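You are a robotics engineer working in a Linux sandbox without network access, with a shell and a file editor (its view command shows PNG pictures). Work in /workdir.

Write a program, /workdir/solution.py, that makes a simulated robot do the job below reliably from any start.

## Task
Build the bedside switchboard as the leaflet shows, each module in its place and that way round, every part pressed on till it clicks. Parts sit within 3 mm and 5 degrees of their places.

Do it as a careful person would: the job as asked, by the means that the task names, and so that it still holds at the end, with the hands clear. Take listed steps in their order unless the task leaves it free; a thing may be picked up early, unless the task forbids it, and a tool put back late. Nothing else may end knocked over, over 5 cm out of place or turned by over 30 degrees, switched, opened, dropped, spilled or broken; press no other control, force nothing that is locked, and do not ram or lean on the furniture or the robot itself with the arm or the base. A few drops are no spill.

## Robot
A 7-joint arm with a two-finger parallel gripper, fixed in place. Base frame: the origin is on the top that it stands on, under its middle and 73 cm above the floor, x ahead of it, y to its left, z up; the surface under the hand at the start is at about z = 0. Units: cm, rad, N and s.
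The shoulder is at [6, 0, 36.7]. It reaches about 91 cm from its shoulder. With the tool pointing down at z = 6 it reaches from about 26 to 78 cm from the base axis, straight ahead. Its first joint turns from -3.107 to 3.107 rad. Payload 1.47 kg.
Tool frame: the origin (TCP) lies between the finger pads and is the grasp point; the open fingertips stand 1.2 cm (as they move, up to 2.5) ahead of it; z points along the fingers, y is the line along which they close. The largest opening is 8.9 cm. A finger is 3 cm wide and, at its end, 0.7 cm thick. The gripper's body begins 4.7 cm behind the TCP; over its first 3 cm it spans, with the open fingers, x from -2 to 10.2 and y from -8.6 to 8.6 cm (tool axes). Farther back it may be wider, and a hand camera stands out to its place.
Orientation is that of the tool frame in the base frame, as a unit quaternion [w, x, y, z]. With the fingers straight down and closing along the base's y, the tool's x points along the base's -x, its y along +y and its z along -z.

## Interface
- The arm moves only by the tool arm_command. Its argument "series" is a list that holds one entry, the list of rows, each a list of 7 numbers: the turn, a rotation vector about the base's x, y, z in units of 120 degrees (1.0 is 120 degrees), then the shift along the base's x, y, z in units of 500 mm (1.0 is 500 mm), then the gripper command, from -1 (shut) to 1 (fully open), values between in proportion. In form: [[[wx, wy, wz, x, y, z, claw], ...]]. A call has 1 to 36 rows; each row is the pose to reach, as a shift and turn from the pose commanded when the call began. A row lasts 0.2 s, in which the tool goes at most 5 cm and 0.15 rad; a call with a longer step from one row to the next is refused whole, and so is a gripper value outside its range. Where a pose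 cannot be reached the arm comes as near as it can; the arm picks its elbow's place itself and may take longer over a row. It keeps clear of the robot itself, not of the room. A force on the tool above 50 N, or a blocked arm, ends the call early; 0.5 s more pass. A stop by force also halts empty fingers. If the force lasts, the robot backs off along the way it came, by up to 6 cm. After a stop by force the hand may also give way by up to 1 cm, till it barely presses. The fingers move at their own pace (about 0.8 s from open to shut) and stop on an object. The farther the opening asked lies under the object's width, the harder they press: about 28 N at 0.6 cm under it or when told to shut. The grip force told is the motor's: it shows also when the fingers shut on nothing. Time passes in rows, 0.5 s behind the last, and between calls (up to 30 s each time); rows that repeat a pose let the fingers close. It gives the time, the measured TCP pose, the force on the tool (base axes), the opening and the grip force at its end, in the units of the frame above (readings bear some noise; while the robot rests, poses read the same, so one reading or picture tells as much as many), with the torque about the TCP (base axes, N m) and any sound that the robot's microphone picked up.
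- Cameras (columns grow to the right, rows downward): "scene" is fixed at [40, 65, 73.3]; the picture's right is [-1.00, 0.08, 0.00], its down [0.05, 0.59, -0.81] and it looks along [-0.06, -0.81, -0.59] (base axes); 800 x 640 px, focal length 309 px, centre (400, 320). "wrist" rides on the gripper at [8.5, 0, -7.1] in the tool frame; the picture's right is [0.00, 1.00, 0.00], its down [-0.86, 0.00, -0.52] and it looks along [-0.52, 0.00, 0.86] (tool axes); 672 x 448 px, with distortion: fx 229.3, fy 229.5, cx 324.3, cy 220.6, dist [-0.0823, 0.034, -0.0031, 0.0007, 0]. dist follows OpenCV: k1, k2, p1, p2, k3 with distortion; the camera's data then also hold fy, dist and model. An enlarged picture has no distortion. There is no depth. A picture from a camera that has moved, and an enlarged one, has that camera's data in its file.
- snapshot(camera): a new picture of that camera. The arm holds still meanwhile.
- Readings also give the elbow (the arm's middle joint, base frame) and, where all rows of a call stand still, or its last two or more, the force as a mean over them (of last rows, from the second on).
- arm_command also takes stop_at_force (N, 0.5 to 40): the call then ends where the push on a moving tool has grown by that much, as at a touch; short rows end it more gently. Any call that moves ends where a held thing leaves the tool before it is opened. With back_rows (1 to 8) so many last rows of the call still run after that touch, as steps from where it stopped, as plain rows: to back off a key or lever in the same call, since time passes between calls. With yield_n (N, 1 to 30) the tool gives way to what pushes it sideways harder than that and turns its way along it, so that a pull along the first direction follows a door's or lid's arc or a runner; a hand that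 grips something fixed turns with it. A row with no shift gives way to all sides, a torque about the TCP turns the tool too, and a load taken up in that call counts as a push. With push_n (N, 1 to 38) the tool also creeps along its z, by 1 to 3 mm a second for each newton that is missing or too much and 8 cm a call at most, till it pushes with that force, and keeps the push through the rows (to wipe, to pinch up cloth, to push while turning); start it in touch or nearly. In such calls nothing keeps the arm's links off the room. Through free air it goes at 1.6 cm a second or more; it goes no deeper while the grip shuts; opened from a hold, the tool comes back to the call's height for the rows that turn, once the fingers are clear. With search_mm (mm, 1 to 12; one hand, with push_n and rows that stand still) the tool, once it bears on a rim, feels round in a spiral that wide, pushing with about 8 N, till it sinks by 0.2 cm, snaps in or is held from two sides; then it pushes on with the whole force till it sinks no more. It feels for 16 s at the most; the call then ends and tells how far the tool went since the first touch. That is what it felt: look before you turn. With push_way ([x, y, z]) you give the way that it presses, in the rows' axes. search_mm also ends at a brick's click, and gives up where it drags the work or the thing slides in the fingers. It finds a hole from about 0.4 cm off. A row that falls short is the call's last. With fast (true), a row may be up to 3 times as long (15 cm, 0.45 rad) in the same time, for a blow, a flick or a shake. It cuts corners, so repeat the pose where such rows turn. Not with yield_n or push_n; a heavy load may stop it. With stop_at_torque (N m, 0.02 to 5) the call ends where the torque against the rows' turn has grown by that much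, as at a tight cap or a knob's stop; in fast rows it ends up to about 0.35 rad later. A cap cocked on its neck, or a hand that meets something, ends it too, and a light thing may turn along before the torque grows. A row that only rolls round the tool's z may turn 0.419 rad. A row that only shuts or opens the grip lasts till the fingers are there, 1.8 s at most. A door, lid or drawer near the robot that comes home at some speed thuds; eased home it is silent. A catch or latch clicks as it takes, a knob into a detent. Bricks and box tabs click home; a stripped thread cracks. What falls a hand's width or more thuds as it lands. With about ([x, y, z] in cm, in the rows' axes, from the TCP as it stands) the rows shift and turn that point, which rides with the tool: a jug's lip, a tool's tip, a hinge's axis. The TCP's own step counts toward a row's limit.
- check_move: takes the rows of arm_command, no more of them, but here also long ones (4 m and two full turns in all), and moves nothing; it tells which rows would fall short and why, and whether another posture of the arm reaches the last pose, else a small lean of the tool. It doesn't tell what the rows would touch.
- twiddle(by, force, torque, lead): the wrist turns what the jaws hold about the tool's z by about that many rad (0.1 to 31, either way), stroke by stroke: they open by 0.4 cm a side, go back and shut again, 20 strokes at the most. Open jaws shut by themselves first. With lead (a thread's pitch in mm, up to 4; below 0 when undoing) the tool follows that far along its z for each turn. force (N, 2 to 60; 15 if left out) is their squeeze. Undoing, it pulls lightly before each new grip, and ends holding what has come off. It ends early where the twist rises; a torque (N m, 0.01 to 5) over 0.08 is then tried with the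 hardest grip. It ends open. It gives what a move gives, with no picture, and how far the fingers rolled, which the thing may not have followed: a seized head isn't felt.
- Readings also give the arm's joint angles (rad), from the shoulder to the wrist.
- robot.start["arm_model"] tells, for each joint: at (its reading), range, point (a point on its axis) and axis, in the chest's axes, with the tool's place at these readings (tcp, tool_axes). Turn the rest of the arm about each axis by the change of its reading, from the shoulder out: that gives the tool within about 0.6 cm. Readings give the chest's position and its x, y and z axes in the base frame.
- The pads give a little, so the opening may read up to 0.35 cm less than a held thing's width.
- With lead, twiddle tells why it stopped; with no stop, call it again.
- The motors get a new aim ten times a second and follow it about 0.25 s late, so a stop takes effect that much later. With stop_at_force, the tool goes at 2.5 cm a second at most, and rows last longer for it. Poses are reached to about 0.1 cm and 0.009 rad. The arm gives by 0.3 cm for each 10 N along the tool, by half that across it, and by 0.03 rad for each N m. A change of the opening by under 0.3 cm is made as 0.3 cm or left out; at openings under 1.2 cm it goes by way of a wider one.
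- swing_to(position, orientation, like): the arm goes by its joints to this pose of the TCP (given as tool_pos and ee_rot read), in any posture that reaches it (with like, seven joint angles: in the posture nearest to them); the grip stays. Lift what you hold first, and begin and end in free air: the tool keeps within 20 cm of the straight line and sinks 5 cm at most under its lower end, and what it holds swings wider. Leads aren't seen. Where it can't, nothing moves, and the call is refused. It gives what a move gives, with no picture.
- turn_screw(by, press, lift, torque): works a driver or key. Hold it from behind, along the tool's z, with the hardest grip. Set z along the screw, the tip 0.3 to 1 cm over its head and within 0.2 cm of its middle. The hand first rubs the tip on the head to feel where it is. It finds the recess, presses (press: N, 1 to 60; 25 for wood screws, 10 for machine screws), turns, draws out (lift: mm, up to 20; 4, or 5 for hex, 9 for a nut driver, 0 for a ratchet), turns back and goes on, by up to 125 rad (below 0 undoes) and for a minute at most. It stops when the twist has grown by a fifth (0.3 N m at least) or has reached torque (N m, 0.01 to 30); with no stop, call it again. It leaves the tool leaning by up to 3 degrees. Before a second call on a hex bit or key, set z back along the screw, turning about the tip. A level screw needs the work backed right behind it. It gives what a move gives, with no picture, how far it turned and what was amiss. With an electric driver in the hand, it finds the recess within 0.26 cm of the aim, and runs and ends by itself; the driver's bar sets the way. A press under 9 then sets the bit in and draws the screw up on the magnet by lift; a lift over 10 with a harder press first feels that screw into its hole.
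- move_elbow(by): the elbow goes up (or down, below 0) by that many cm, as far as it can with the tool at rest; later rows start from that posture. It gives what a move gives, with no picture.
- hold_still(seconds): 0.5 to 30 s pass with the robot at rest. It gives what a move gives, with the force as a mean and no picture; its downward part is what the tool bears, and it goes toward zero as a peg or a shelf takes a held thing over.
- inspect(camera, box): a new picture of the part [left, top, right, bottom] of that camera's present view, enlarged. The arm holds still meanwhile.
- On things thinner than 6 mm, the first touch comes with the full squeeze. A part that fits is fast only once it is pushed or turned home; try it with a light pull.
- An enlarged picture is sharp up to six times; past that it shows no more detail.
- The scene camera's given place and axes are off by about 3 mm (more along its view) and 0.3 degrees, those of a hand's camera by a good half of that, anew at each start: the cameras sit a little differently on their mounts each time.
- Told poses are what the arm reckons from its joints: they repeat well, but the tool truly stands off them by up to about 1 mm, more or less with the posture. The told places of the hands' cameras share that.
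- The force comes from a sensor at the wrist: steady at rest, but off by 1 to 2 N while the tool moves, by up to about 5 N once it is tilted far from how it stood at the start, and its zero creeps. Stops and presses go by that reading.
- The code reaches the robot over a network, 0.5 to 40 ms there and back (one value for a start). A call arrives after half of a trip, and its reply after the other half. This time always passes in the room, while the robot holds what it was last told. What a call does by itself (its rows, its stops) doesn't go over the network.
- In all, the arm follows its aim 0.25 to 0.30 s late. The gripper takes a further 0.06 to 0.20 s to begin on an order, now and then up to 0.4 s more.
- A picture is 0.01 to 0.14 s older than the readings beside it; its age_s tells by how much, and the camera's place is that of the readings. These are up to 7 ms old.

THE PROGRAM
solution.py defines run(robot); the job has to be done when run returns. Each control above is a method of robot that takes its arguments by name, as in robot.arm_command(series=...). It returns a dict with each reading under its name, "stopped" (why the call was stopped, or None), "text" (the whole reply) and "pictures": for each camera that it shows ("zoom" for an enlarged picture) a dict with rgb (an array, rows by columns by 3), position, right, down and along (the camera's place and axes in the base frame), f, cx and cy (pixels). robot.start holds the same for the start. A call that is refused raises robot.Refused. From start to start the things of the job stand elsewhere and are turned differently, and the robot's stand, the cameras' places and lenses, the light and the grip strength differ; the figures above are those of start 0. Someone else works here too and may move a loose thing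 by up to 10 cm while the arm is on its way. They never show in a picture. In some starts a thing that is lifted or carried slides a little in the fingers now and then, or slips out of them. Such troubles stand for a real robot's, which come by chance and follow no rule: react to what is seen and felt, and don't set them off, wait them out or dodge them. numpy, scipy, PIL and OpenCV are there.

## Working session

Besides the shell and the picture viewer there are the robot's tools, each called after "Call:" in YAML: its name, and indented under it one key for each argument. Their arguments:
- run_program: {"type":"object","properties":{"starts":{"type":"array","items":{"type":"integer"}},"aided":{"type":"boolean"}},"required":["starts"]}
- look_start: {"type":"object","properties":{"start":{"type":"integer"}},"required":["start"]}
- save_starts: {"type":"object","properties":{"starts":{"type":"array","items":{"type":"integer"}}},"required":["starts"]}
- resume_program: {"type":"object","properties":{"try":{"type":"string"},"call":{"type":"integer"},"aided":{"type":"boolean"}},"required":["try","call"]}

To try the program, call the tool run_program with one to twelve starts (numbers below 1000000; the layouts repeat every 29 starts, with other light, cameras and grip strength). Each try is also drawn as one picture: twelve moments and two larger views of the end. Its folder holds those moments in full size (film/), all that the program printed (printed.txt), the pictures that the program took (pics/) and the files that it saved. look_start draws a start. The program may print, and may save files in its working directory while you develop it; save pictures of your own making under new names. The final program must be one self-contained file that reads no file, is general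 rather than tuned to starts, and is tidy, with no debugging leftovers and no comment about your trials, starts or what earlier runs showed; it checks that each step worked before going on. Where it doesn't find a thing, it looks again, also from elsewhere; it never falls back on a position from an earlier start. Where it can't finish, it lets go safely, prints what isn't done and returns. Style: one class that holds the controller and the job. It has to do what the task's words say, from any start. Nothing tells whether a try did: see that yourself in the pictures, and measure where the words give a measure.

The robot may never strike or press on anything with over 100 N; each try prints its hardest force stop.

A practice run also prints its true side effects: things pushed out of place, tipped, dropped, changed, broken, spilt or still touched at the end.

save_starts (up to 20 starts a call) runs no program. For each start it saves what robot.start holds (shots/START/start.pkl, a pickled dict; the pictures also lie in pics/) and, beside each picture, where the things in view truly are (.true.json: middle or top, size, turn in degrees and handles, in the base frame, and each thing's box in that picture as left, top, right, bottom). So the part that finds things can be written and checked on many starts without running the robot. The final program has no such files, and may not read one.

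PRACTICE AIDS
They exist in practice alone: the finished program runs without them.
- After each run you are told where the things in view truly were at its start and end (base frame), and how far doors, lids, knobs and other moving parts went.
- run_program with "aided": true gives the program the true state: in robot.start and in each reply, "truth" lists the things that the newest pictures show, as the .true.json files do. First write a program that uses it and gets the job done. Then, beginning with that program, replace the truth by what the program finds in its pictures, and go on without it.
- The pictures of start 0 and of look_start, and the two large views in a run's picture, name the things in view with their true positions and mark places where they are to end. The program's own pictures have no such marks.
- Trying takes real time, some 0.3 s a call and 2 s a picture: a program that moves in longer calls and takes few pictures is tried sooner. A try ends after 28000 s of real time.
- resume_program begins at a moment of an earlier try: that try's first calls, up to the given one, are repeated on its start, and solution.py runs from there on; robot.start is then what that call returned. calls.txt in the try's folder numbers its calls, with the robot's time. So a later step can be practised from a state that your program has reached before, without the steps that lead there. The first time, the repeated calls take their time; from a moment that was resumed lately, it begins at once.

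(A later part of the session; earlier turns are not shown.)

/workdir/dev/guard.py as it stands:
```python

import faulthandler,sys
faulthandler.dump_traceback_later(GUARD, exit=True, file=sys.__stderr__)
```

```bash
cd /workdir; ls; ls src dev; wc -l src/*.py; cat dev/build.sh
```

```text
dev
pics
runs
shots
solution.py
src
start0
summ.py
dev:
base0.py
big.pkl
build.sh
collect_tail.py
exp_head.py
exp_lib.py
guard.py
kin0.py
lib.py
look0.py
m1.py
m2.py
m3.py
meas.py
mont.py
small.pkl
t.py
t_big.py
t_ik.py
t_small.py
x_swing.py

src:
10_geom.py
15_parts.py
20_vision.py
30_robot.py
  312 src/10_geom.py
   87 src/15_parts.py
  338 src/20_vision.py
  109 src/30_robot.py
  846 total
#!/bin/bash
# build.sh [guard_seconds tail.py ...] : concatenates src/*.py (and, for practice, a wall-clock guard and tails) into solution.py
cd /workdir; cat src/[0-9]*.py > solution.py
if [ $# -gt 0 ]; then sed "s/GUARD/$1/" dev/guard.py >> solution.py; shift; [ $# -gt 0 ] && cat "$@" >> solution.py; fi
python3 -c "import ast;ast.parse(open('solution.py').read())"; wc -l solution.py; grep -n "^\s*while " solution.py
```

```bash
cd /workdir; cat src/10_geom.py
```

```text
"""Builds the bedside switchboard: grid frame, eleven modules, cover plate and two knobs.

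Lengths are in cm and angles in rad. A pose is a 4 x 4 matrix. A block is a box given as five
rows: its middle, its three axes and its half sizes. Most functions take whole batches of them.
"""
from functools import cache
from types import SimpleNamespace

import cv2
import numpy as np
from scipy import ndimage
from scipy.optimize import linear_sum_assignment
from scipy.spatial.transform import Rotation

# ---------------------------------------------------------------------------------- geometry

X, Y, Z = np.eye(3)


def unit(v):
    return v / np.maximum(np.linalg.norm(v, axis=-1, keepdims=True), 1e-9)


def turn(vector):
    """The pose that turns by a rotation vector."""
    vector = np.asarray(vector, float)
    T = np.tile(np.eye(4), vector.shape[:-1] + (1, 1))
    T[..., :3, :3] = Rotation.from_rotvec(vector.reshape(-1, 3)).as_matrix().reshape(vector.shape + (3,))
    return T


def spin(axis, angle):
    return turn(np.multiply.outer(angle, axis))


def shift(vector):
    vector = np.asarray(vector, float)
    T = np.tile(np.eye(4), vector.shape[:-1] + (1, 1))
    T[..., :3, 3] = vector
    return T


def inverse(T):
    back = np.zeros_like(T)
    back[..., :3, :3] = np.swapaxes(T[..., :3, :3], -1, -2)
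    back[..., :3, 3] = -(T[..., None, :3, 3] @ T[..., :3, :3])[..., 0, :]
    back[..., 3, 3] = 1
    return back


def rotation_vector(T):
    return Rotation.from_matrix(T[..., :3, :3].reshape(-1, 3, 3)).as_rotvec().reshape(T.shape[:-2] + (3,))


def carry(T, points):
    """Points (n, 3) as the poses T carry them."""
    return np.asarray(points, float) @ np.swapaxes(T[..., :3, :3], -1, -2) + T[..., None, :3, 3]


def at(T, point):
    return T[..., :3, :3] @ np.asarray(point, float) + T[..., :3, 3]


def heading(T):
    return np.arctan2(T[..., 1, 0], T[..., 0, 0])


def wrapped(angle):
    return (angle + np.pi) % (2 * np.pi) - np.pi


def lattice(*axes):
    return np.stack(np.meshgrid(*axes, indexing="ij"), -1).reshape(-1, len(axes)).astype(float)


def blocks(*spans):
    """Blocks from spans (x0, x1, y0, y1, z0, z1)."""
    s = np.array(spans, float).reshape(-1, 3, 2)
    axes = np.tile(np.eye(3), (len(s), 1, 1))
    return np.concatenate([s.mean(2)[:, None], axes, np.abs(s[:, None, :, 1] - s[:, None, :, 0]) / 2], 1)


def placed(T, B):
    """Blocks (n, 5, 3) as the poses T carry them."""
    out = B @ np.swapaxes(T[..., None, :3, :3], -1, -2)
    out[..., 0, :] += T[..., None, :3, 3]
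    out[..., 4, :] = B[:, 4]
    return out


def grown(B, by):
    B = B.copy()
    B[..., 4, :] += by
    return B


def corners(B):
    signs = lattice([-1, 1], [-1, 1], [-1, 1])
    return (B[:, None, 0] + (signs * B[:, None, 4]) @ B[:, 1:4]).reshape(-1, 3)


def in_blocks(points, B):
    """Points (..., 3) in the frame of each block: (..., n, 3)."""
    flat = B[:, 1:4].reshape(-1, 3)
    return (points @ flat.T).reshape(points.shape[:-1] + (len(B), 3)) - (B[:, 1:4] @ B[:, 0, :, None])[..., 0]


def distance(points, B):
    """Signed distance of points (..., 3) from each block: (..., n)."""
    over = np.abs(in_blocks(points, B)) - B[:, 4]
    return np.linalg.norm(np.maximum(over, 0), axis=-1) + np.minimum(over.max(-1), 0)


def separation(A, B):
    """The widest gap between pairs of blocks along any separating axis; below 0 they overlap."""
    R = A[:, 1:4] @ B[:, 1:4].transpose(0, 2, 1)
    t = (A[:, 1:4] @ (B[:, 0] - A[:, 0])[..., None])[..., 0]
    a, b, Q = A[:, 4], B[:, 4], np.abs(R)
    by_a = np.abs(t) - a - (Q @ b[..., None])[..., 0]
    by_b = np.abs((t[:, None] @ R)[:, 0]) - b - (a[:, None] @ Q)[:, 0]
    i, j = [1, 2, 0], [2, 0, 1]
    by_edges = (np.abs(t[:, j, None] * R[:, i] - t[:, i, None] * R[:, j]) - a[:, i, None] * Q[:, j]
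                - a[:, j, None] * Q[:, i] - b[:, None, i] * Q[:, :, j] - b[:, None, j] * Q[:, :, i] - 1e-4)
    by_edges = by_edges / np.sqrt(np.maximum(1 - R * R, 1e-6))
    return np.concatenate([by_a, by_b, by_edges.reshape(-1, 9)], 1).max(1)


def clearance(T, moving, fixed, limit=3.0):
    """For each pose, the gap between the blocks it carries and the fixed ones, up to a limit."""
    T = T.reshape(-1, 4, 4)
    gap = np.full(len(T), float(limit))
    radius = np.linalg.norm(moving[:, 4], axis=1)
    if len(T):
        reach = (np.linalg.norm(moving[:, 0], axis=1) + radius).max() + limit
        middle = T[:, :3, 3].mean(0)
        fixed = fixed[distance(middle, fixed) < reach + np.linalg.norm(T[:, :3, 3] - middle, axis=1).max()]
    if len(T) and len(fixed):
        A = placed(T, moving)
        n, m, k = np.nonzero(distance(A[:, :, 0], fixed) < radius[:, None] + limit)
        np.minimum.at(gap, n, separation(A[n, m], fixed[k]))
    return gap


def hidden(points, eye, B):
    """Which points a block hides from the eye."""
    if not len(B):
        return np.zeros(points.shape[:-1], bool)
    start = in_blocks(points, B)
    way = in_blocks(np.asarray(eye, float), B) - start
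    way[np.abs(way) < 1e-9] = 1e-9
    a, b = (-B[:, 4] - start) / way, (B[:, 4] - start) / way
    return (np.minimum(np.maximum(a, b).min(-1), 1) > np.maximum(np.minimum(a, b).max(-1), 0)).any(-1)


# ---------------------------------------------------------------------------------- the robot

LINKS = np.array([[6, 0, 36.7], [0, 0, 0], [0, 0, 29.3], [5.25, 0, 0], [-7.75, 0, 34.25],
                  [0, 0, 0], [-7.6, 0, 9.7], [0, 0, 15.0]])
SHOULDER = LINKS[0]
LOW = np.array([-2.6, -0.95, -1.3, 0.44, -3.0, -1.2, -3.0])
HIGH = np.array([2.6, 1.9, 1.3, 3.08, 3.0, 2.3, 3.0])
DOWN = np.diag([-1.0, 1, -1, 1])
CAMERA = np.array([[0, -0.8564, -0.5164, 8.5], [1, 0, 0, 0], [0, -0.5164, 0.8564, -7.1], [0, 0, 0, 1]])
WIDEST = 8.88
STAND = np.concatenate([
    blocks((-13.8, 14.3, -13.7, 21.6, 6.6, 10.3), (-1, 12.4, -6.4, 6.4, 10, 11.5), (1, 11, -5, 5, 10, 30),
           (0, 12, -7, 7, 27, 43), (-14, -7, 13, 20, 10, 110)),
    placed(spin(Z, np.arange(4) * np.pi / 4), blocks((-12.6, 12.6, -5.2, 5.2, 0, 7)))[:, 0]])


def lead(opening):
    """How far the fingertips stand ahead of the TCP."""
    return float(np.interp(opening, [0, 0.8, 2.2, 4.4, 6.7, 8.9], [2.45, 2.52, 2.53, 2.39, 1.99, 1.27]))


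def fingers(opening, shut=None):
    """Both fingers and their links; with shut, all that the pads sweep between the two openings."""
    shut = opening if shut is None else shut
    y, tip = opening / 2, lead(opening)
    one = [(-1.52, 1.52, shut / 2, y + 0.7, tip - 4.3, max(tip, lead(shut))),
           (-0.9, 0.9, y, y + 1.45, tip - 4.5, tip - 0.95), (-1.5, 1.5, y, y + 1.9, tip - 5.6, tip - 3.9),
           (-1.1, 1.1, y, y + 3.6, tip - 8, tip - 5.2), (-0.9, 0.9, y, 6.1 + 0.6 * y, -9, tip - 6.3)]
    return blocks(*one, *[(a, b, -c, -d, e, f) for a, b, c, d, e, f in one])


HAND = np.concatenate([
    blocks((-2.4, 3.1, -5.3, 5.3, -8.4, -4.7), (-3.9, 3.9, -5.3, 5.3, -19.5, -8.4), (-5.8, -3, -2.8, 2.8, -12.3, -8.2)),
    placed(CAMERA, blocks((-1.6, 1.6, -1.5, 1.5, -3.0, 0.0), (-0.7, 0.7, -1, 7.5, -3.2, -1.0)))])


def hand(opening, shut=None):
    return np.concatenate([fingers(opening, shut), HAND])


def arm(q):
    """For joint angles (n, 7): the tool's poses, and a point on each joint's axis and that axis."""
    x, y, z = (np.tile(v, (len(q), 1)) for v in (X, Y, Z))
    p, points, axes = 0, [], []
    for i, link in enumerate(LINKS):
        p = p + x * link[0] + y * link[1] + z * link[2]
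        if i == 7:
            break
        c, s = np.cos(q[:, i, None]), np.sin(q[:, i, None])
        points.append(p)
        axes.append(y if i % 2 else z)
        x, y, z = (c * x - s * z, y, s * x + c * z) if i % 2 else (c * x + s * y, c * y - s * x, z)
    T = shift(p)
    T[:, :3, :3] = np.stack([-x, -y, z], 2)
    return T, np.stack(points, 1), np.stack(axes, 1)


def settle_joints(T, q, rounds=18):
    """Joint angles for the poses T, sought from q on, and whether they reach them."""
    q = np.clip(q, LOW, HIGH)
    ease = np.array([1, 1, 0.25, 1, 1, 1, 1])
    for k in range(rounds + 1):
        now, points, axes = arm(q)
        error = np.concatenate([(T - now)[:, :3, 3] / 25, rotation_vector(T @ inverse(now))], 1)
        if k == rounds:
            break
        J = np.concatenate([np.cross(axes, now[:, None, :3, 3] - points) / 25, axes], 2)
        pull = (J @ error[..., None])[..., 0]
        free = ease * ~(((q <= LOW) & (pull < 0)) | ((q >= HIGH) & (pull > 0)))
        J = J * free[..., None]
        damping = 2e-5 + 0.05 * (error ** 2).sum(1)[:, None, None]
        step = free * (J @ np.linalg.solve(J.transpose(0, 2, 1) @ J + damping * np.eye(6), error[..., None]))[..., 0]
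        q = np.clip(q + step / np.maximum(1, np.abs(step).max(1, keepdims=True) / 0.5), LOW, HIGH)
    return q, np.linalg.norm(error, axis=1) < 2e-3


def posture_guess(T, flipped):
    """Joint angles with the elbow up that come near the poses T, the wrist flipped or not."""
    q = np.zeros((len(T), 7))
    behind = at(T, [0, 0, -24.7]) - SHOULDER
    wrist = behind - (-7.6 if flipped else 7.6) * unit(behind * [1, 1, 0])
    upper, fore = np.hypot(5.25, 29.3), np.hypot(7.75, 34.25)
    for _ in range(3):
        out, far = np.hypot(wrist[:, 0], wrist[:, 1]), np.clip(np.linalg.norm(wrist, axis=1), 14, 64.6)
        q[:, 0] = np.arctan2(wrist[:, 1], wrist[:, 0])
        q[:, 1] = np.arctan2(out, wrist[:, 2]) - np.arccos((upper ** 2 + far ** 2 - fore ** 2) / (2 * upper * far)) - 0.177
        q[:, 3] = np.arccos((far ** 2 - upper ** 2 - fore ** 2) / (2 * upper * fore)) + 0.4
        forearm = spin(Z, q[:, 0]) @ spin(Y, q[:, 1] + q[:, 3])
        M = forearm.transpose(0, 2, 1)[:, :3, :3] @ (T[:, :3, :3] * [-1, -1, 1])
        sign = -1 if flipped else 1
        q[:, 4] = np.arctan2(sign * M[:, 1, 2], sign * M[:, 0, 2])
        q[:, 5] = sign * np.arccos(np.clip(M[:, 2, 2], -1, 1))
        q[:, 6] = np.arctan2(sign * M[:, 2, 1], -sign * M[:, 2, 0])
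        wrist = 0.3 * wrist + 0.7 * (behind + 7.6 * (T @ spin(Z, np.pi - q[:, 6]))[:, :3, 0])
    return q


def hand_clearance(T, moving, fixed, limit=3.0):
    return clearance(T, moving, np.concatenate([STAND, fixed]), limit)


def arm_clearance(q, fixed):
    """The gap between the arm's links, taken as balls, and the blocks."""
    _, points, axes = arm(q)
    elbow, wrist = points[:, 3], points[:, 5]
    balls = [(0.5 * (points[:, 1] + elbow), 8), (elbow, 9), (0.6 * elbow + 0.4 * wrist, 7),
             (0.25 * elbow + 0.75 * wrist, 5.5), (wrist, 6), (points[:, 6] - 8 * axes[:, 6], 5), (points[:, 6], 4)]
    middles, radii = np.stack([b[0] for b in balls], 1), np.array([b[1] for b in balls])
    gap = (distance(middles, fixed).min(2) - radii).min(1)
    return np.minimum(gap, (distance(middles[:, 3:], STAND).min(2) - radii[3:]).min(1))


def awkwardness(q):
    """A cost for postures near the joints' limits, near full stretch or with the wrist twisted."""
    room = np.minimum(q - LOW, HIGH - q)
    twist = 0.25 * np.abs(q[:, 4]) + 0.8 * np.abs(q[:, 2]) + 2 * np.clip(0.4 - q[:, 5], 0, 0.5)
    return (np.maximum(0, 0.3 - room) * 4).sum(1) + twist


def postures(T, fixed, near):
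    """The best posture for each pose and its cost, which is infinite where there is none."""
    q, cost = np.zeros((len(T), 7)), np.full(len(T), np.inf)
    sought = np.flatnonzero(np.linalg.norm(at(T, [0, 0, -24.7]) - SHOULDER, axis=1) < 72.5)
    if len(sought):
        both = np.concatenate([T[sought]] * 2)
        found, reached = settle_joints(both, np.concatenate([posture_guess(T[sought], f) for f in (False, True)]))
        price = awkwardness(found) + 0.35 * np.abs(found - near).max(1)
        price[~reached | (arm_clearance(found, fixed) < 1.0)] = np.inf
        best = price.reshape(2, -1).argmin(0) * len(sought) + np.arange(len(sought))
        q[sought], cost[sought] = found[best], price[best]
    return q, cost


def sweep(start, end):
    """The postures that a swing passes through."""
    return np.linspace(start, end, int(np.abs(end - start).max() / 0.035) + 2)


def route(start, goal, moving, fixed):
    """Postures to swing through from start to goal, clear of the fixed blocks, or None."""
    def gaps(q):
        return np.minimum(hand_clearance(arm(q)[0], moving, fixed), arm_clearance(q, fixed))

    ends = np.array([start, goal])
    places, spare = arm(ends)[0][:, :3, 3], gaps(ends) - 0.3
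    lifts = [(0.5, 0.2)], [(0.5, 0.45)], [(0.1, 0.25)], [(0.9, 0.25)], [(0, 0.25), (1, 0.25)], [(0, 0.55), (1, 0.55)]
    ways = [[]] + [[start + s * (goal - start) - lift * np.eye(7)[1] for s, lift in way] for way in lifts]
    chance = np.random.default_rng(0)
    for spread in np.linspace(0.2, 0.8, 60):
        stray = chance.normal([0, -spread / 2, 0, 0, 0, 0, 0], spread * np.array([0.6, 0.4, 0, 0.6, 1, 1, 1]))
        ways.append([np.clip(start + s * (goal - start) + stray, LOW, HIGH) for s in sorted(chance.random(2))])
    for way in ways:
        stops = [start, *way, goal]
        q = np.concatenate([sweep(a, b) for a, b in zip(stops, stops[1:])])
        away = np.linalg.norm(arm(q)[0][:, None, :3, 3] - places, axis=2)
        if (gaps(q) > np.minimum(2.5, (spare + 0.1 * away).min(1))).all():
            return stops[1:]
    return None
```

```bash
cd /workdir; cat src/15_parts.py; cat src/30_robot.py
```

```text
# ---------------------------------------------------------------------------------- the things

BOARD_TOP = 1.7
ROOM = np.concatenate([
    blocks((-200, 200, -200, 200, -20, 0), (-41, 41, -14, 18, 0, BOARD_TOP), (-200, 200, 42, 70, 0, 200),
           (61, 90, -200, 200, 0, 200), (-200, 200, 22.5, 45, 53, 200), (-200, 200, 31, 45, 45, 53),
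           (-52, -34, 22.5, 36, 0, 5.5)),
    placed(shift([0, 18.3, 0]) @ spin(X, -0.47), blocks((-23.5, 23.5, 0, 12, 0, 30)))])
UNKNOWN_ROOM = np.concatenate([
    blocks((-200, 200, -200, 200, -20, 12)),
    placed(spin(Z, np.linspace(-1.6, 1.6, 9)), blocks((50, 90, -90, 90, 45, 200), (52, 90, -90, 90, 0, 22))).reshape(-1, 5, 3)])


def outline(ring, z, up, bevel=0.0, step=0.4, bright=0):
    """Marks along a level edge, whose ring runs anticlockwise round the solid.

    A mark is its place, the two faces' normals, and three numbers: its bevel, whether it also shows
    where both faces are in view, and whether the level face is the brighter side.
    """
    marks = []
    for a, b in zip(ring, np.roll(ring, -1, 0)):
        count = max(1, round(np.linalg.norm(b - a) / step))
        outward = unit(np.array([b[1] - a[1], a[0] - b[0], 0]))
        marks += [[[*(a + s * (b - a)), z], outward, up * Z, [bevel, 1, bright]] for s in np.linspace(0, 1, count + 2)[1:-1]]
    return np.array(marks)


def uprights(ring, heights, bevel=0.0, crease=1):
    """Marks along the upright edges of a prism."""
    sides = np.roll(ring, -1, 0) - ring
    outward = unit(np.column_stack([sides[:, 1], -sides[:, 0], np.zeros(len(ring))]))
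    return np.array([[[*ring[i], z], outward[i - 1], outward[i], [bevel, crease, 0]] for i in range(len(ring)) for z in heights])


def oblong(x, y, middle=(0, 0)):
    return np.array([[-x, -y], [x, -y], [x, y], [-x, y]]) + middle


def circle(radius, count):
    angle = np.arange(count) * 2 * np.pi / count
    return radius * np.column_stack([np.cos(angle), np.sin(angle)])


def shape(solid, *marks):
    return SimpleNamespace(blocks=solid, marks=np.concatenate(marks))


def module(half, *tops):
    """A module, with its origin under the middle of its body."""
    body, cap = oblong(half - 0.1, 2.0), oblong(half, 2.25)
    solid = blocks((0.1 - half, half - 0.1, -2, 2, 0, 2.2), (-half, half, -2.25, 2.25, 2.2, 3.3), *tops)
    return shape(solid, outline(body, 0, -1, 0.2), uprights(body, np.linspace(0.45, 1.9, 5)),
                 outline(cap, 2.2, -1), outline(cap, 3.3, 1, 0.1), uprights(cap, [2.45, 2.7, 2.95]))


PITCH, ROW = 2.3, 3.5
SLOTS = [(x * PITCH, ROW, 1.04) for x in np.arange(6) - 2.5] + [(-2 * PITCH, -ROW, 2.19)] + \
        [(x * PITCH, -ROW, 1.04) for x in np.arange(4) - 0.5]
ORDER = ["indicator", "switch", "switch", "switch", "dimmer", "fan", "socket", "red", "switch", "charger", "blank"]
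ROCKER, SHAFT = (-0.85, 0.85, -1.9, 1.9, 3.3, 3.55), (-0.3, 0.3, -0.3, 0.3, 3.3, 4.3)
GRID_RIM = np.array([[-10, -7.5], [10, -7.5], [10, 7.5], [-8.25, 7.5], [-8.25, 5.75], [-10, 5.75]])
SHAPES = {
    "case": shape(blocks((-10, 10, -7.5, -7.2, 0, 4.8), (-10, 10, 7.2, 7.5, 0, 4.8), (-10, -9.7, -7.5, 7.5, 0, 4.8),
                         (9.7, 10, -7.5, 7.5, 0, 4.8), (-10, -8.45, 5.95, 7.5, 0, 5.6), (-8, 8, -8.9, 8.9, 0, 1.3),
                         (-11.4, 11.4, -6, 6, 0, 1.3)),
                  outline(oblong(10, 7.5), 4.8, 1, step=0.6, bright=1), uprights(oblong(10, 7.5), np.linspace(1, 4.2, 6)),
                  outline(oblong(0.775, 0.775, (-9.225, 6.725)), 5.6, 1)),
    "grid": shape(blocks((-10, 10, -7.5, 7.5, 0, 1.4)), outline(GRID_RIM, 1.4, 1, step=0.6),
                  *[outline(oblong(half, 2.05, (x, y))[::-1], 1.4, 1, step=0.7) for x, y, half in SLOTS]),
    "cover": shape(blocks((-10.45, 10.45, -7.95, 7.95, 0, 1.6)), outline(oblong(10.45, 7.95), 1.6, 1, step=0.6),
                   *[outline(oblong(7, 2.35, (0, y))[::-1], 1.6, 1, step=0.6) for y in (-ROW, ROW)]),
    "knob": shape(blocks((-0.9, 0.9, -0.9, 0.9, 0, 1.5)), outline(circle(0.93, 20), 0, -1),
                  outline(circle(0.93, 20), 1.5, 1, 0.15), uprights(circle(0.93, 20), np.linspace(0.2, 1.2, 5), crease=0)),
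    "socket": module(2.25), "charger": module(1.1), "blank": module(1.1), "switch": module(1.1, ROCKER),
    "red": module(1.1, ROCKER), "dimmer": module(1.1, SHAFT), "fan": module(1.1, SHAFT),
    "indicator": module(1.1, (-0.7, 0.7, -1.6, 1.6, 3.3, 3.5))}


def middle_of(kind):
    solid = corners(SHAPES[kind].blocks[:2])
    return (solid.min(0) + solid.max(0)) / 2


def solid_of(part):
    return placed(part.pose, SHAPES[part.kind].blocks)


# ---------------------------------------------------------------------------------- the job

class Fitter:
    """Drives the arm and builds the switchboard. A step that fails raises RuntimeError."""

    def __init__(self, robot):
        self.robot = robot
        self.read(robot.start)
        self.aim = self.pose
        self.opening = WIDEST
        self.lens = robot.start["pictures"]["wrist"]
        self.mount = np.eye(4)
        self.room = UNKNOWN_ROOM
        self.held = None

    # ---- moving

    def read(self, reply):
        w, x, y, z = reply["ee_rot"]
        self.pose = shift(reply["tool_pos"]) @ turn(Rotation.from_quat([x, y, z, w]).as_rotvec())
        self.joints = np.array(reply["joint angles"])
        self.width = reply["gripper_width"]
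        self.reply = reply

    def obstacles(self):
        return self.room

    def carried(self):
        return hand(self.width)

    def glide(self, *goals, opening=None, step=3.0, hold=0, **options):
        """Moves the tool straight through the goals; tells whether the call was cut short."""
        self.opening = self.opening if opening is None else opening
        path = [self.aim]
        for goal in goals:
            start = path[-1]
            way, twist = (goal - start)[:3, 3], rotation_vector(goal @ inverse(start))
            count = int(max(np.linalg.norm(way) / step, np.linalg.norm(twist) / 0.12)) + 1
            for share in np.arange(1, count + 1) / count:
                path.append(turn(share * twist) @ start)
                path[-1][:3, 3] = start[:3, 3] + share * way
        path = np.array(path[1:] + path[-1:] * hold)
        claw = np.full((len(path), 1), np.clip(2 * self.opening / WIDEST - 1, -1, 1))
        rows = np.hstack([rotation_vector(path @ inverse(self.aim)) / np.radians(120), (path - self.aim)[:, :3, 3] / 50, claw])
        self.read(self.robot.arm_command(series=[rows.tolist()], **options))
        stopped = self.reply["stopped"]
        self.aim = self.pose if stopped or "push_n" in options else path[-1]
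        return stopped

    def swing(self, goal, splits=3):
        """One swing by the joints, cut up where the tool would stray far from the straight line."""
        T = arm(sweep(self.joints, goal))[0]
        path = T[:, :3, 3]
        strays = np.linalg.norm(path - np.linspace(path[0], path[-1], len(path)), axis=1).max() > 17
        sinks = path[:, 2].min() < path[[0, -1], 2].min() - 4
        if not (splits and (strays or sinks)):
            x, y, z, w = Rotation.from_matrix(T[-1, :3, :3]).as_quat().tolist()
            try:
                self.read(self.robot.swing_to(position=path[-1].tolist(), orientation=[w, x, y, z], like=goal.tolist()))
            except self.robot.Refused as refusal:
                if not splits:
                    raise RuntimeError(f"the arm finds no way: {refusal}") from refusal
            else:
                self.aim = self.pose if self.reply["stopped"] else T[-1]
                if self.reply["stopped"]:
                    raise RuntimeError(self.reply["stopped"])
                return
        self.swing((self.joints + goal) / 2, splits - 1)
        self.swing(goal, splits - 1)

    def travel(self, goal):
        stops = route(self.joints, goal, self.carried(), self.obstacles())
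        if stops is None:
            raise RuntimeError("no clear way")
        for stop in stops:
            self.swing(stop)

    # ---- looking

    def look(self, target, side, far):
        """Puts the camera where it sees the target from as near to the given side as it can."""
        ring, about, roll, rise = lattice([0, 0.2, 0.4, 0.7], np.arange(6) * np.pi / 3, np.arange(12) * np.pi / 6, [0.2, 0.4]).T
        keep = (ring > 0) | (about == 0)
        facing = turn(np.arccos(unit(side)[2]) * unit(np.cross(Z, side))) @ spin(Z, about) @ spin(X, ring)
        camera = shift(target) @ facing @ shift(far * Z) @ DOWN @ spin(Z, roll) @ spin(X, -rise)
        T, fixed = camera @ inverse(CAMERA), self.obstacles()
        keep &= (facing[:, 2, 2] > 0.55) & ~hidden(camera[:, :3, 3], target + Z, STAND)
        keep[keep] = hand_clearance(T[keep], self.carried(), fixed) > 2.5
        q, cost = postures(T[keep], fixed, self.joints)
        cost += (5 * ring + rise)[keep]
        for best in np.argsort(cost)[:5]:
            if np.isfinite(cost[best]) and route(self.joints, q[best], self.carried(), fixed) is not None:
                return self.travel(q[best])
        raise RuntimeError("no place to look from")

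    def photo(self, points):
        """An enlarged picture of the hand's camera that takes in the points."""
        lens = self.lens
        rays = carry(inverse(self.pose @ CAMERA), points)
        flat = np.clip(rays[:, :2] / np.maximum(rays[:, 2:], 1), -1.8, 1.8)
        square = np.minimum((flat ** 2).sum(1, keepdims=True), 2)
        pixels = flat * (1 + lens["dist"][0] * square + lens["dist"][1] * square ** 2) * lens["f"] + [lens["cx"], lens["cy"]]
        height, width = lens["rgb"].shape[:2]
        low = np.clip(pixels.min(0), 0, [width - 40, height - 110])
        high = np.clip(pixels.max(0), low + 30, [width, height - 70])
        picture = self.robot.inspect(camera="wrist", box=[int(v) for v in (*low, *high)])["pictures"]["zoom"]
        return picture
```

```bash
cd /workdir; cat src/20_vision.py
```

```text
# ---------------------------------------------------------------------------------- seeing

TONES = np.array([[1 / 3, 1, 0], [1 / 3, -1, 1], [1 / 3, 0, -1]], np.float32)
CONTRAST = np.array([1, 2, 2], np.float32)


def view_of(picture, mount, in_front):
    """A picture with its camera. Its tones are brightness, red over green and green over blue, as logs."""
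    told = np.eye(4)
    told[:3] = np.column_stack([picture[key] for key in ("right", "down", "along", "position")])
    tones = np.log(cv2.GaussianBlur(picture["rgb"].astype(np.float32), (0, 0), 0.8) + 8) @ TONES
    return SimpleNamespace(told=told, pose=told @ mount, f=picture["f"], tones=tones, in_front=in_front,
                           centre=np.array([picture["cx"], picture["cy"]]) - 0.5)


def project(view, points):
    """The points' pixels, and whether they lie in the picture."""
    rays = (points - view.pose[:3, 3]) @ view.pose[:3, :3]
    pixels = rays[..., :2] / np.maximum(rays[..., 2:], 0.5) * view.f + view.centre
    return pixels, (rays[..., 2] > 2) & (pixels > 2).all(-1) & (pixels < np.array(view.tones.shape[1::-1]) - 3).all(-1)


def sample(image, pixels):
    flat = pixels.reshape(-1, 2).astype(np.float32)
    padded = np.concatenate([flat, np.zeros((512 - len(flat) % 512, 2), np.float32)]).reshape(-1, 512, 2)
    values = cv2.remap(image, padded, None, cv2.INTER_LINEAR, borderMode=cv2.BORDER_REPLICATE)
    return values.reshape((-1,) + image.shape[2:])[:len(flat)].reshape(pixels.shape[:-1] + image.shape[2:])


def in_sight(view, points, others):
    """The points' pixels, and whether neither the hand nor other blocks hide them."""
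    pixels, seen = project(view, points)
    if seen.any():
        eye, middle = view.pose[:3, 3], points[seen].mean(0)
        spread = np.linalg.norm(points[seen] - middle, axis=1).max()
        screens = np.concatenate([view.in_front, others])
        share = np.linspace(0, 1, 25)[:, None]
        near = distance(middle + share * (eye - middle), screens) < (1 - share) * spread + np.linalg.norm(eye - middle) / 48
        seen[seen] = ~hidden(points[seen], eye, screens[near.any(0)])
    return pixels, seen


def edges_in_view(form, T, view, others):
    """The places and directions of the shape's edge marks that the camera sees, and which have a bright side."""
    place, first, second, extra = form.marks.transpose(1, 0, 2)
    eye = at(inverse(T), view.pose[:3, 3])
    a, b = ((eye - place) * first).sum(1), ((eye - place) * second).sum(1)
    both = (a > 0) & (b > 0)
    shown = ((a > 0) != (b > 0)) | (both & (extra[:, 1] > 0))
    if len(form.blocks) > 1:
        shown[shown] = ~hidden((place + 0.02 * (first + second))[shown], eye, form.blocks)
    share = np.where(both, 0.5, (a > 0) != (a + b > 0))[:, None]
    points = carry(T, (place - extra[:, :1] * (share * second + (1 - share) * first))[shown])
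    seen = in_sight(view, points, others)[1]
    return points[seen], unit(np.cross(first, second))[shown][seen] @ T[:3, :3].T, extra[shown][seen, 2:] > 0


def edge_equations(form, T, views, others, reach):
    """Normal equations that draw the shape (first six) and the camera's mount (last six) onto the pictures' edges.

    Also gives the share of the marks that lie on an edge already.
    """
    H, g, hits, count = np.zeros((12, 12)), np.zeros(12), 0, 1e-9
    for view in views:
        points, ways, bright = edges_in_view(form, T, view, others)
        if len(points) < 8:
            continue
        R = view.pose[:3, :3]
        rays, pixels = (points - view.pose[:3, 3]) @ R, project(view, points)[0]
        along = unit(project(view, points + 0.01 * ways)[0] - pixels)
        across = along[:, ::-1] * [1, -1]
        grain = np.median(rays[:, 2]) / view.f
        pace = max(1.0, reach / grain / 14)
        last = int(max(reach / grain / pace, 2)) + 2
        offsets = np.arange(-last, last + 1) * pace
        strip = pixels[:, None, None] + across[:, None, None] * offsets[:, None, None] \
            + along[:, None, None] * (np.linspace(-0.12, 0.12, 5)[:, None] / grain)
        profile = sample(view.tones, strip).mean(2) * CONTRAST
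        slope = np.linalg.norm(profile[:, 2:] - profile[:, :-2], axis=2)
        inner = slope[:, 1:-1]
        peak = (inner >= slope[:, :-2]) & (inner >= slope[:, 2:]) & ~(bright & (profile[:, 3:-1, 0] > profile[:, 1:-3, 0]))
        best = (peak * inner / (inner + 0.3) * np.exp(-(offsets[2:-2] / offsets[-2]) ** 2)).argmax(1)
        rows = np.arange(len(best))
        left, top, right = slope[rows, best], slope[rows, best + 1], slope[rows, best + 2]
        error = (offsets[best + 2] + 0.5 * pace * (left - right) / np.minimum(left - 2 * top + right, -1e-6)) * grain
        clear = np.clip((top - 0.03) / 0.07, 0, 1) * peak[rows, best]
        noise = np.hypot(0.7 * grain, 0.025)
        weight = clear / (1 + (error / max(noise, reach / 2.5)) ** 2) ** 2 / noise ** 2 / 4
        normal = np.column_stack([across, -(across * rays[:, :2]).sum(1) / rays[:, 2]])
        J = np.hstack([normal @ R.T, np.cross(points - T[:3, 3], normal @ R.T), -normal, -np.cross(rays, normal)])
        H += J.T @ (J * weight[:, None])
        g += J.T @ (weight * error)
        hits += (clear * np.exp(-0.5 * (error / (1.5 * noise)) ** 2)).sum()
        count += len(points)
    return H, g, hits / max(count, 25)


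def nudged(T, change):
    """The pose shifted, and turned about its own origin."""
    out = turn(change[3:]) @ T
    out[:3, 3] = T[:3, 3] + change[:3]
    return out


def fit(form, T, views, others, reaches=(0.5, 0.35, 0.25, 0.15, 0.1), slack=(1, 1, 1, 0.3, 0.3, 0.3), axes=np.eye(3)):
    """The pose near T at which the shape's edges lie on the pictures', and how well they do.

    The slack tells how far off T may be, in shift along and turn about the axes.
    """
    both = np.kron(np.eye(2), axes)
    prior, start, match = both @ np.diag(1 / np.square(slack)) @ both.T, T, 0
    for reach in reaches:
        H, g, match = edge_equations(form, T, views, others, reach)
        gone = np.concatenate([(T - start)[:3, 3], rotation_vector(T @ inverse(start))])
        T = nudged(T, np.linalg.solve(H[:6, :6] + prior, g[:6] - prior @ gone))
    return T, match


def calibrate(parts, views):
    """How the camera truly sits on its mount, from large parts seen in several views. Corrects views and parts."""
    mount, nothing = np.eye(4), blocks()
    prior = np.diag(1 / np.square([0.15, 0.15, 0.2, 0.004, 0.004, 0.004])) * 10
    for reach in (0.4, 0.3, 0.2, 0.15, 0.12, 0.1):
        A, b = prior.copy(), -prior @ np.concatenate([mount[:3, 3], rotation_vector(mount)])
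        systems = [edge_equations(SHAPES[part.kind], part.pose, views, nothing, reach)[:2] for part in parts]
        for H, g in systems:
            link = np.linalg.solve(H[:6, :6] + np.eye(6), H[:6, 6:]).T
            A += H[6:, 6:] - link @ H[:6, 6:]
            b += g[6:] - link @ g[:6]
        change = np.linalg.solve(A, b)
        mount = mount @ shift(change[:3]) @ turn(change[3:])
        for part, (H, g) in zip(parts, systems):
            part.pose = nudged(part.pose, np.linalg.solve(H[:6, :6] + np.eye(6), g[:6] - H[:6, 6:] @ change))
        for view in views:
            view.pose = view.told @ mount
    return mount


def tones_at(points, views, others):
    """The tones that each view shows at the points; not a number where it doesn't see them."""
    tones = np.full((len(views),) + points.shape, np.nan)
    for row, view in zip(tones, views):
        pixels, seen = in_sight(view, points, others)
        row[seen] = sample(view.tones, pixels[seen])
    return tones


def usual(tones):
    """The median of the tones that were seen, or None."""
    tones = tones.reshape(-1, 3)
    tones = tones[np.isfinite(tones[:, 0])]
    return np.median(tones, 0) if len(tones) else None


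def flat_guesses(form, floor, views, frame, span, count=4):
    """Poses at which a level shape's top outline matches the pictures best, up to half a turn."""
    cell, size = 0.35, 38
    xs, ys = np.arange(span[0], span[1], cell), np.arange(span[2], span[3], cell)
    marks = form.marks[form.marks[:, 2, 2] > 0.5]
    marks = marks[marks[:, 0, 2] == marks[0, 0, 2]]
    points = carry(frame, lattice(xs, ys, [floor + marks[0, 0, 2]])).reshape(len(xs), len(ys), 3)
    field, seen = np.zeros((len(xs), len(ys), 2), np.float32), np.full((len(xs), len(ys), 1), 0.5, np.float32)
    for view in views:
        pixels, inside = project(view, points)
        dx, dy = np.gradient(sample(cv2.blur(view.tones, (3, 3)), pixels) * CONTRAST, axis=(0, 1))
        lines = np.stack([(dx * dx - dy * dy).sum(2), (2 * dx * dy).sum(2)], 2)
        field += inside[..., None] * lines / ((dx * dx + dy * dy).sum(2, keepdims=True) + 0.006)
        seen += inside[..., None]
    field = cv2.copyMakeBorder(cv2.GaussianBlur(field / seen, (0, 0), 0.6), *[size] * 4, cv2.BORDER_CONSTANT)
    yaws, scores = np.arange(0, np.pi, np.pi / 72), []
    for yaw in yaws:
        i, j = np.rint(carry(spin(Z, yaw), marks[:, 0])[:, :2] / cell + size).astype(int).T
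        angle = 2 * (np.arctan2(marks[:, 1, 1], marks[:, 1, 0]) + yaw)
        template = np.zeros((2 * size + 1, 2 * size + 1, 2), np.float32)
        template[i, j] = np.column_stack([np.cos(angle), np.sin(angle)])
        scores.append(cv2.matchTemplate(field, template, cv2.TM_CCORR))
    score, yaw, guesses = np.max(scores, 0), yaws[np.argmax(scores, 0)], []
    for _ in range(count):
        i, j = np.unravel_index(score.argmax(), score.shape)
        guesses.append(frame @ shift([xs[i], ys[j], floor]) @ spin(Z, yaw[i, j]))
        score[max(i - 3, 0):i + 4, max(j - 3, 0):j + 4] = -np.inf
    return guesses


def find_case(views):
    """The case's pose: a rim with a bright floor inside, darker all round, and a red post in a corner."""
    form, nothing, best = SHAPES["case"], blocks(), (0.3, None)
    for guess in flat_guesses(form, BOARD_TOP, views, np.eye(4), (10, 70, -55, 55), 8):
        for T in (guess, guess @ spin(Z, np.pi)):
            T, match = fit(form, T, views, nothing, (0.8, 0.5, 0.4, 0.3), (1, 1, 0.02, 0.002, 0.002, 0.1))
            spots = lattice([-6, 0, 6], [-4, 0, 4], [4.8]), lattice([-13, 13], [-6, 0, 6], [0]), np.array([[-9.2, 6.7, 5.6]])
            inside, outside, post = [usual(tones_at(carry(T, points), views, nothing)) for points in spots]
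            if all(tone is not None for tone in (inside, outside, post)) and match > best[0] and post[1] - inside[1] > 0.4 \
                    and inside[0] - inside[2] > outside[0] - outside[2] + 0.3:
                best = match, T
    return best[1]


def find_plate(kind, views, site, span, floors=(BOARD_TOP,)):
    """The pose of the grid or the cover, or None."""
    form, best = SHAPES[kind], (0.45, None)
    for floor in floors:
        for guess in flat_guesses(form, floor, views, site, span, 3):
            for T in (guess, guess @ spin(Z, np.pi))[:2 if kind == "grid" else 1]:
                T, match = fit(form, T, views, blocks(), (0.6, 0.4, 0.3, 0.2, 0.15))
                best = (match, T) if match > best[0] else best
    return best[1]


def ramp(values, low, high):
    return np.clip((values - low) / (high - low), 0, 1)


def standing_out(view, white):
    """For each pixel: how unlike the brown board and table it is, and how dark."""
    light, red, yellow = np.moveaxis(view.tones - white.astype(np.float32), 2, 0)
    brown = light[::4, ::4][(red + yellow)[::4, ::4] > 0.18]
    light = light - (np.percentile(brown, 60) if brown.size else -0.7)
    unlike = np.maximum.reduce([ramp(red + yellow, 0.19, 0.11), ramp(light, -0.65, -0.95), ramp(red, 0.35, 0.45)])
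    return np.dstack([unlike, ramp(light, -0.25, -0.6) * ramp(red, 0.4, 0.3)]).astype(np.float32)


CELL, KERNEL, STRAY = 0.4, 8, 3


def carve(views, white, site, span, known):
    """Cells of the span: their places, how surely something fills them, and how dark that is."""
    axes = [np.arange(low, high, CELL) for low, high in np.reshape(span, (3, 2))]
    points = carry(site, lattice(*axes)).astype(np.float32)
    least, sums, count = np.ones(len(points)), np.zeros((len(points), 2)), np.zeros(len(points))
    for view in views:
        pixels, inside = project(view, points)
        values = sample(standing_out(view, white), pixels[inside])
        least[inside] = np.minimum(least[inside], values[:, 0])
        sums[inside] += values
        count[inside] += 1
    mean = sums / np.maximum(count, 1)[:, None]
    filled = (0.55 * least + 0.45 * mean[:, 0]) * (count >= 2)
    for block in known:
        some = np.flatnonzero(filled > 0.05)
        filled[some[(np.abs(in_blocks(points[some], block[None])[:, 0]) < block[4]).all(1)]] = 0
    size = [len(axis) for axis in axes]
    return points.reshape(size + [3]), filled.reshape(size), (filled * mean[:, 1]).reshape(size)


@cache
def templates(kind):
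    """A small part's turns about its middle, and for each the weights of the filled and the dark cells round it."""
    if kind == "knob":
        angles = np.concatenate([[[0, 0, 0]], lattice(np.arange(8) * np.pi / 8, [0], [np.pi / 2])])
    else:
        angles = np.concatenate([lattice(np.arange(12) * np.pi / 12, [0, -0.3, 0.3, -0.65, 0.65], np.arange(16) * np.pi / 8),
                                 lattice(np.arange(24) * np.pi / 12, [np.pi / 2], [0])])
    turns = spin(Z, angles[:, 0]) @ spin(X, angles[:, 1]) @ spin(Y, angles[:, 2]) @ shift(-middle_of(kind))
    cells, solid = lattice(*[np.arange(-KERNEL, KERNEL + 1) * CELL] * 3), SHAPES[kind].blocks[:2]
    weights = np.zeros((len(turns), 2, len(cells)), np.float32)
    for weight, T in zip(weights, turns):
        depth = distance(carry(inverse(T), cells), solid)
        inside = ramp(depth, 0.2, -0.2)
        weight[0] = inside.max(1) - 0.6 * ramp(depth.min(1), 0, 0.4) * ramp(depth.min(1), 1.1, 0.7)
        weight[1] = inside @ ([-1] if kind == "knob" else [0.25, -0.4])
        weight /= inside.max(1).sum()
    return turns, weights.reshape(len(turns), -1), 0.05 * np.abs(np.sin(2 * angles[:, 1])) + 0.02 * np.abs(np.sin(2 * angles[:, 2]))


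def small_guesses(kind, filled, dark, index, count):
    """Poses in cell lengths' frame round the cell at index that suit the carved cells best, with their scores."""
    turns, weights, unlikely = templates(kind)
    reach, side = KERNEL + STRAY, 2 * KERNEL + 1
    box = tuple(slice(i, i + 2 * reach + 1) for i in index)
    patch = np.stack([np.pad(cells, reach)[box] for cells in (filled, dark)]).astype(np.float32)
    windows = np.lib.stride_tricks.sliding_window_view(patch, (2, side, side, side)).reshape(-1, weights.shape[1])
    scores = weights @ windows.T - unlikely[:, None]
    poses = shift(lattice(*[np.arange(-STRAY, STRAY + 1) * CELL] * 3)[scores.argmax(1)]) @ turns
    scores, guesses = scores.max(1), []
    for _ in range(count):
        best = scores.argmax()
        guesses.append((scores[best], poses[best]))
        alike = np.abs(poses[:, :3, 1] @ poses[best, :3, 1]) > 0.9
        scores[alike & (poses[:, :3, 2] @ poses[best, :3, 2] > 0.85)] = -np.inf
    return guesses


def face_tones(T, points, normal, views, others):
    """For each view that faces them, the mean tones at points of one face of a part; else not a number."""
    points, normal = carry(T, points), T[:3, :3] @ normal
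    tones = tones_at(points, views, others).mean(1)
    tones[[unit(view.pose[:3, 3] - points[0]) @ normal < 0.25 for view in views]] = np.nan
    return tones


def traits(T, half, views, others, white):
    """What shows of a module at pose T: the tones of body and cap, and how far its special signs show."""
    def face(xs, ys, zs, normal):
        return face_tones(T, lattice(xs, ys, zs), normal, views, others) - white

    along = [-1.4, -0.5, 0.5, 1.4]
    body = np.array([face([s * (half - 0.1)], along, [0.6, 1.4], s * X) for s in (-1, 1)]
                    + [face([-0.65, 0.65], [s * 2], [0.6, 1.4], s * Y) for s in (-1, 1)])
    cap = np.array([face([s * half], along, [2.75], s * X) for s in (-1, 1)]
                   + [face([-0.6, 0.6], [s * 2.25], [2.75], s * Y) for s in (-1, 1)])
    dots = np.array([face([0], [s * 2], [1.0], s * Y) for s in (-1, 1)])
    top = face([-0.3, 0.3], [-1.1, 1.1], [3.4], Z)
    return SimpleNamespace(body=usual(body), cap=usual(cap), step=usual(cap - body), dot=usual(dots - body[2:]), top=usual(top))


def find_small(views, white, site, span, known, wanted):
    """The modules and knobs in a span of the site, as parts. Modules of the narrow kinds are all called blank."""
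    points, filled, dark = carve(views, white, site, span, grown(known, 0.15))
    promise = ndimage.uniform_filter(filled, 4) + 0.3 * ndimage.uniform_filter(filled, 8)
    found = []
    for _ in range(3 * len(wanted) + 6):
        index = np.unravel_index(promise.argmax(), promise.shape)
        if promise[index] < 0.45 or len(found) == len(wanted):
            break
        near = [view for view in views if project(view, points[index])[1]]
        others = np.concatenate([known] + [solid_of(part) for part in found])
        best = None
        for kind, count in (("blank", 5), ("socket", 2), ("knob", 2)):
            for score, guess in small_guesses(kind, filled, dark, index, count):
                if score > 0.25 and sum(part.kind == kind for part in found) < wanted.count(kind):
                    T, match = fit(SHAPES[kind], shift(points[index] - site[:3, 3]) @ site @ guess, near, grown(others, -0.15))
                    if DEBUG: print('     ',kind,round(score,2),round(match,2),at(inverse(site)@T,middle_of(kind)),T[2,:3])
                    if best is None or match > best.match:
                        best = SimpleNamespace(kind=kind, pose=T, match=match, views=near, score=score)
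        close = tuple(slice(max(i - 12, 0), i + 13) for i in index)
        if best and best.match > 0.5:
            found.append(best)
            gap = distance(points[close], solid_of(best)).min(-1)
            filled[close] *= gap > 0.3
            dark[close] *= gap > 0.3
            promise[close] *= gap > 1.0
        promise[close] *= np.linalg.norm(points[close] - points[index], axis=-1) > 1.8
        if DEBUG: print('  seed',at(inverse(site),points[index]),best and (best.kind,round(best.match,2)))
    return found
DEBUG=0
```

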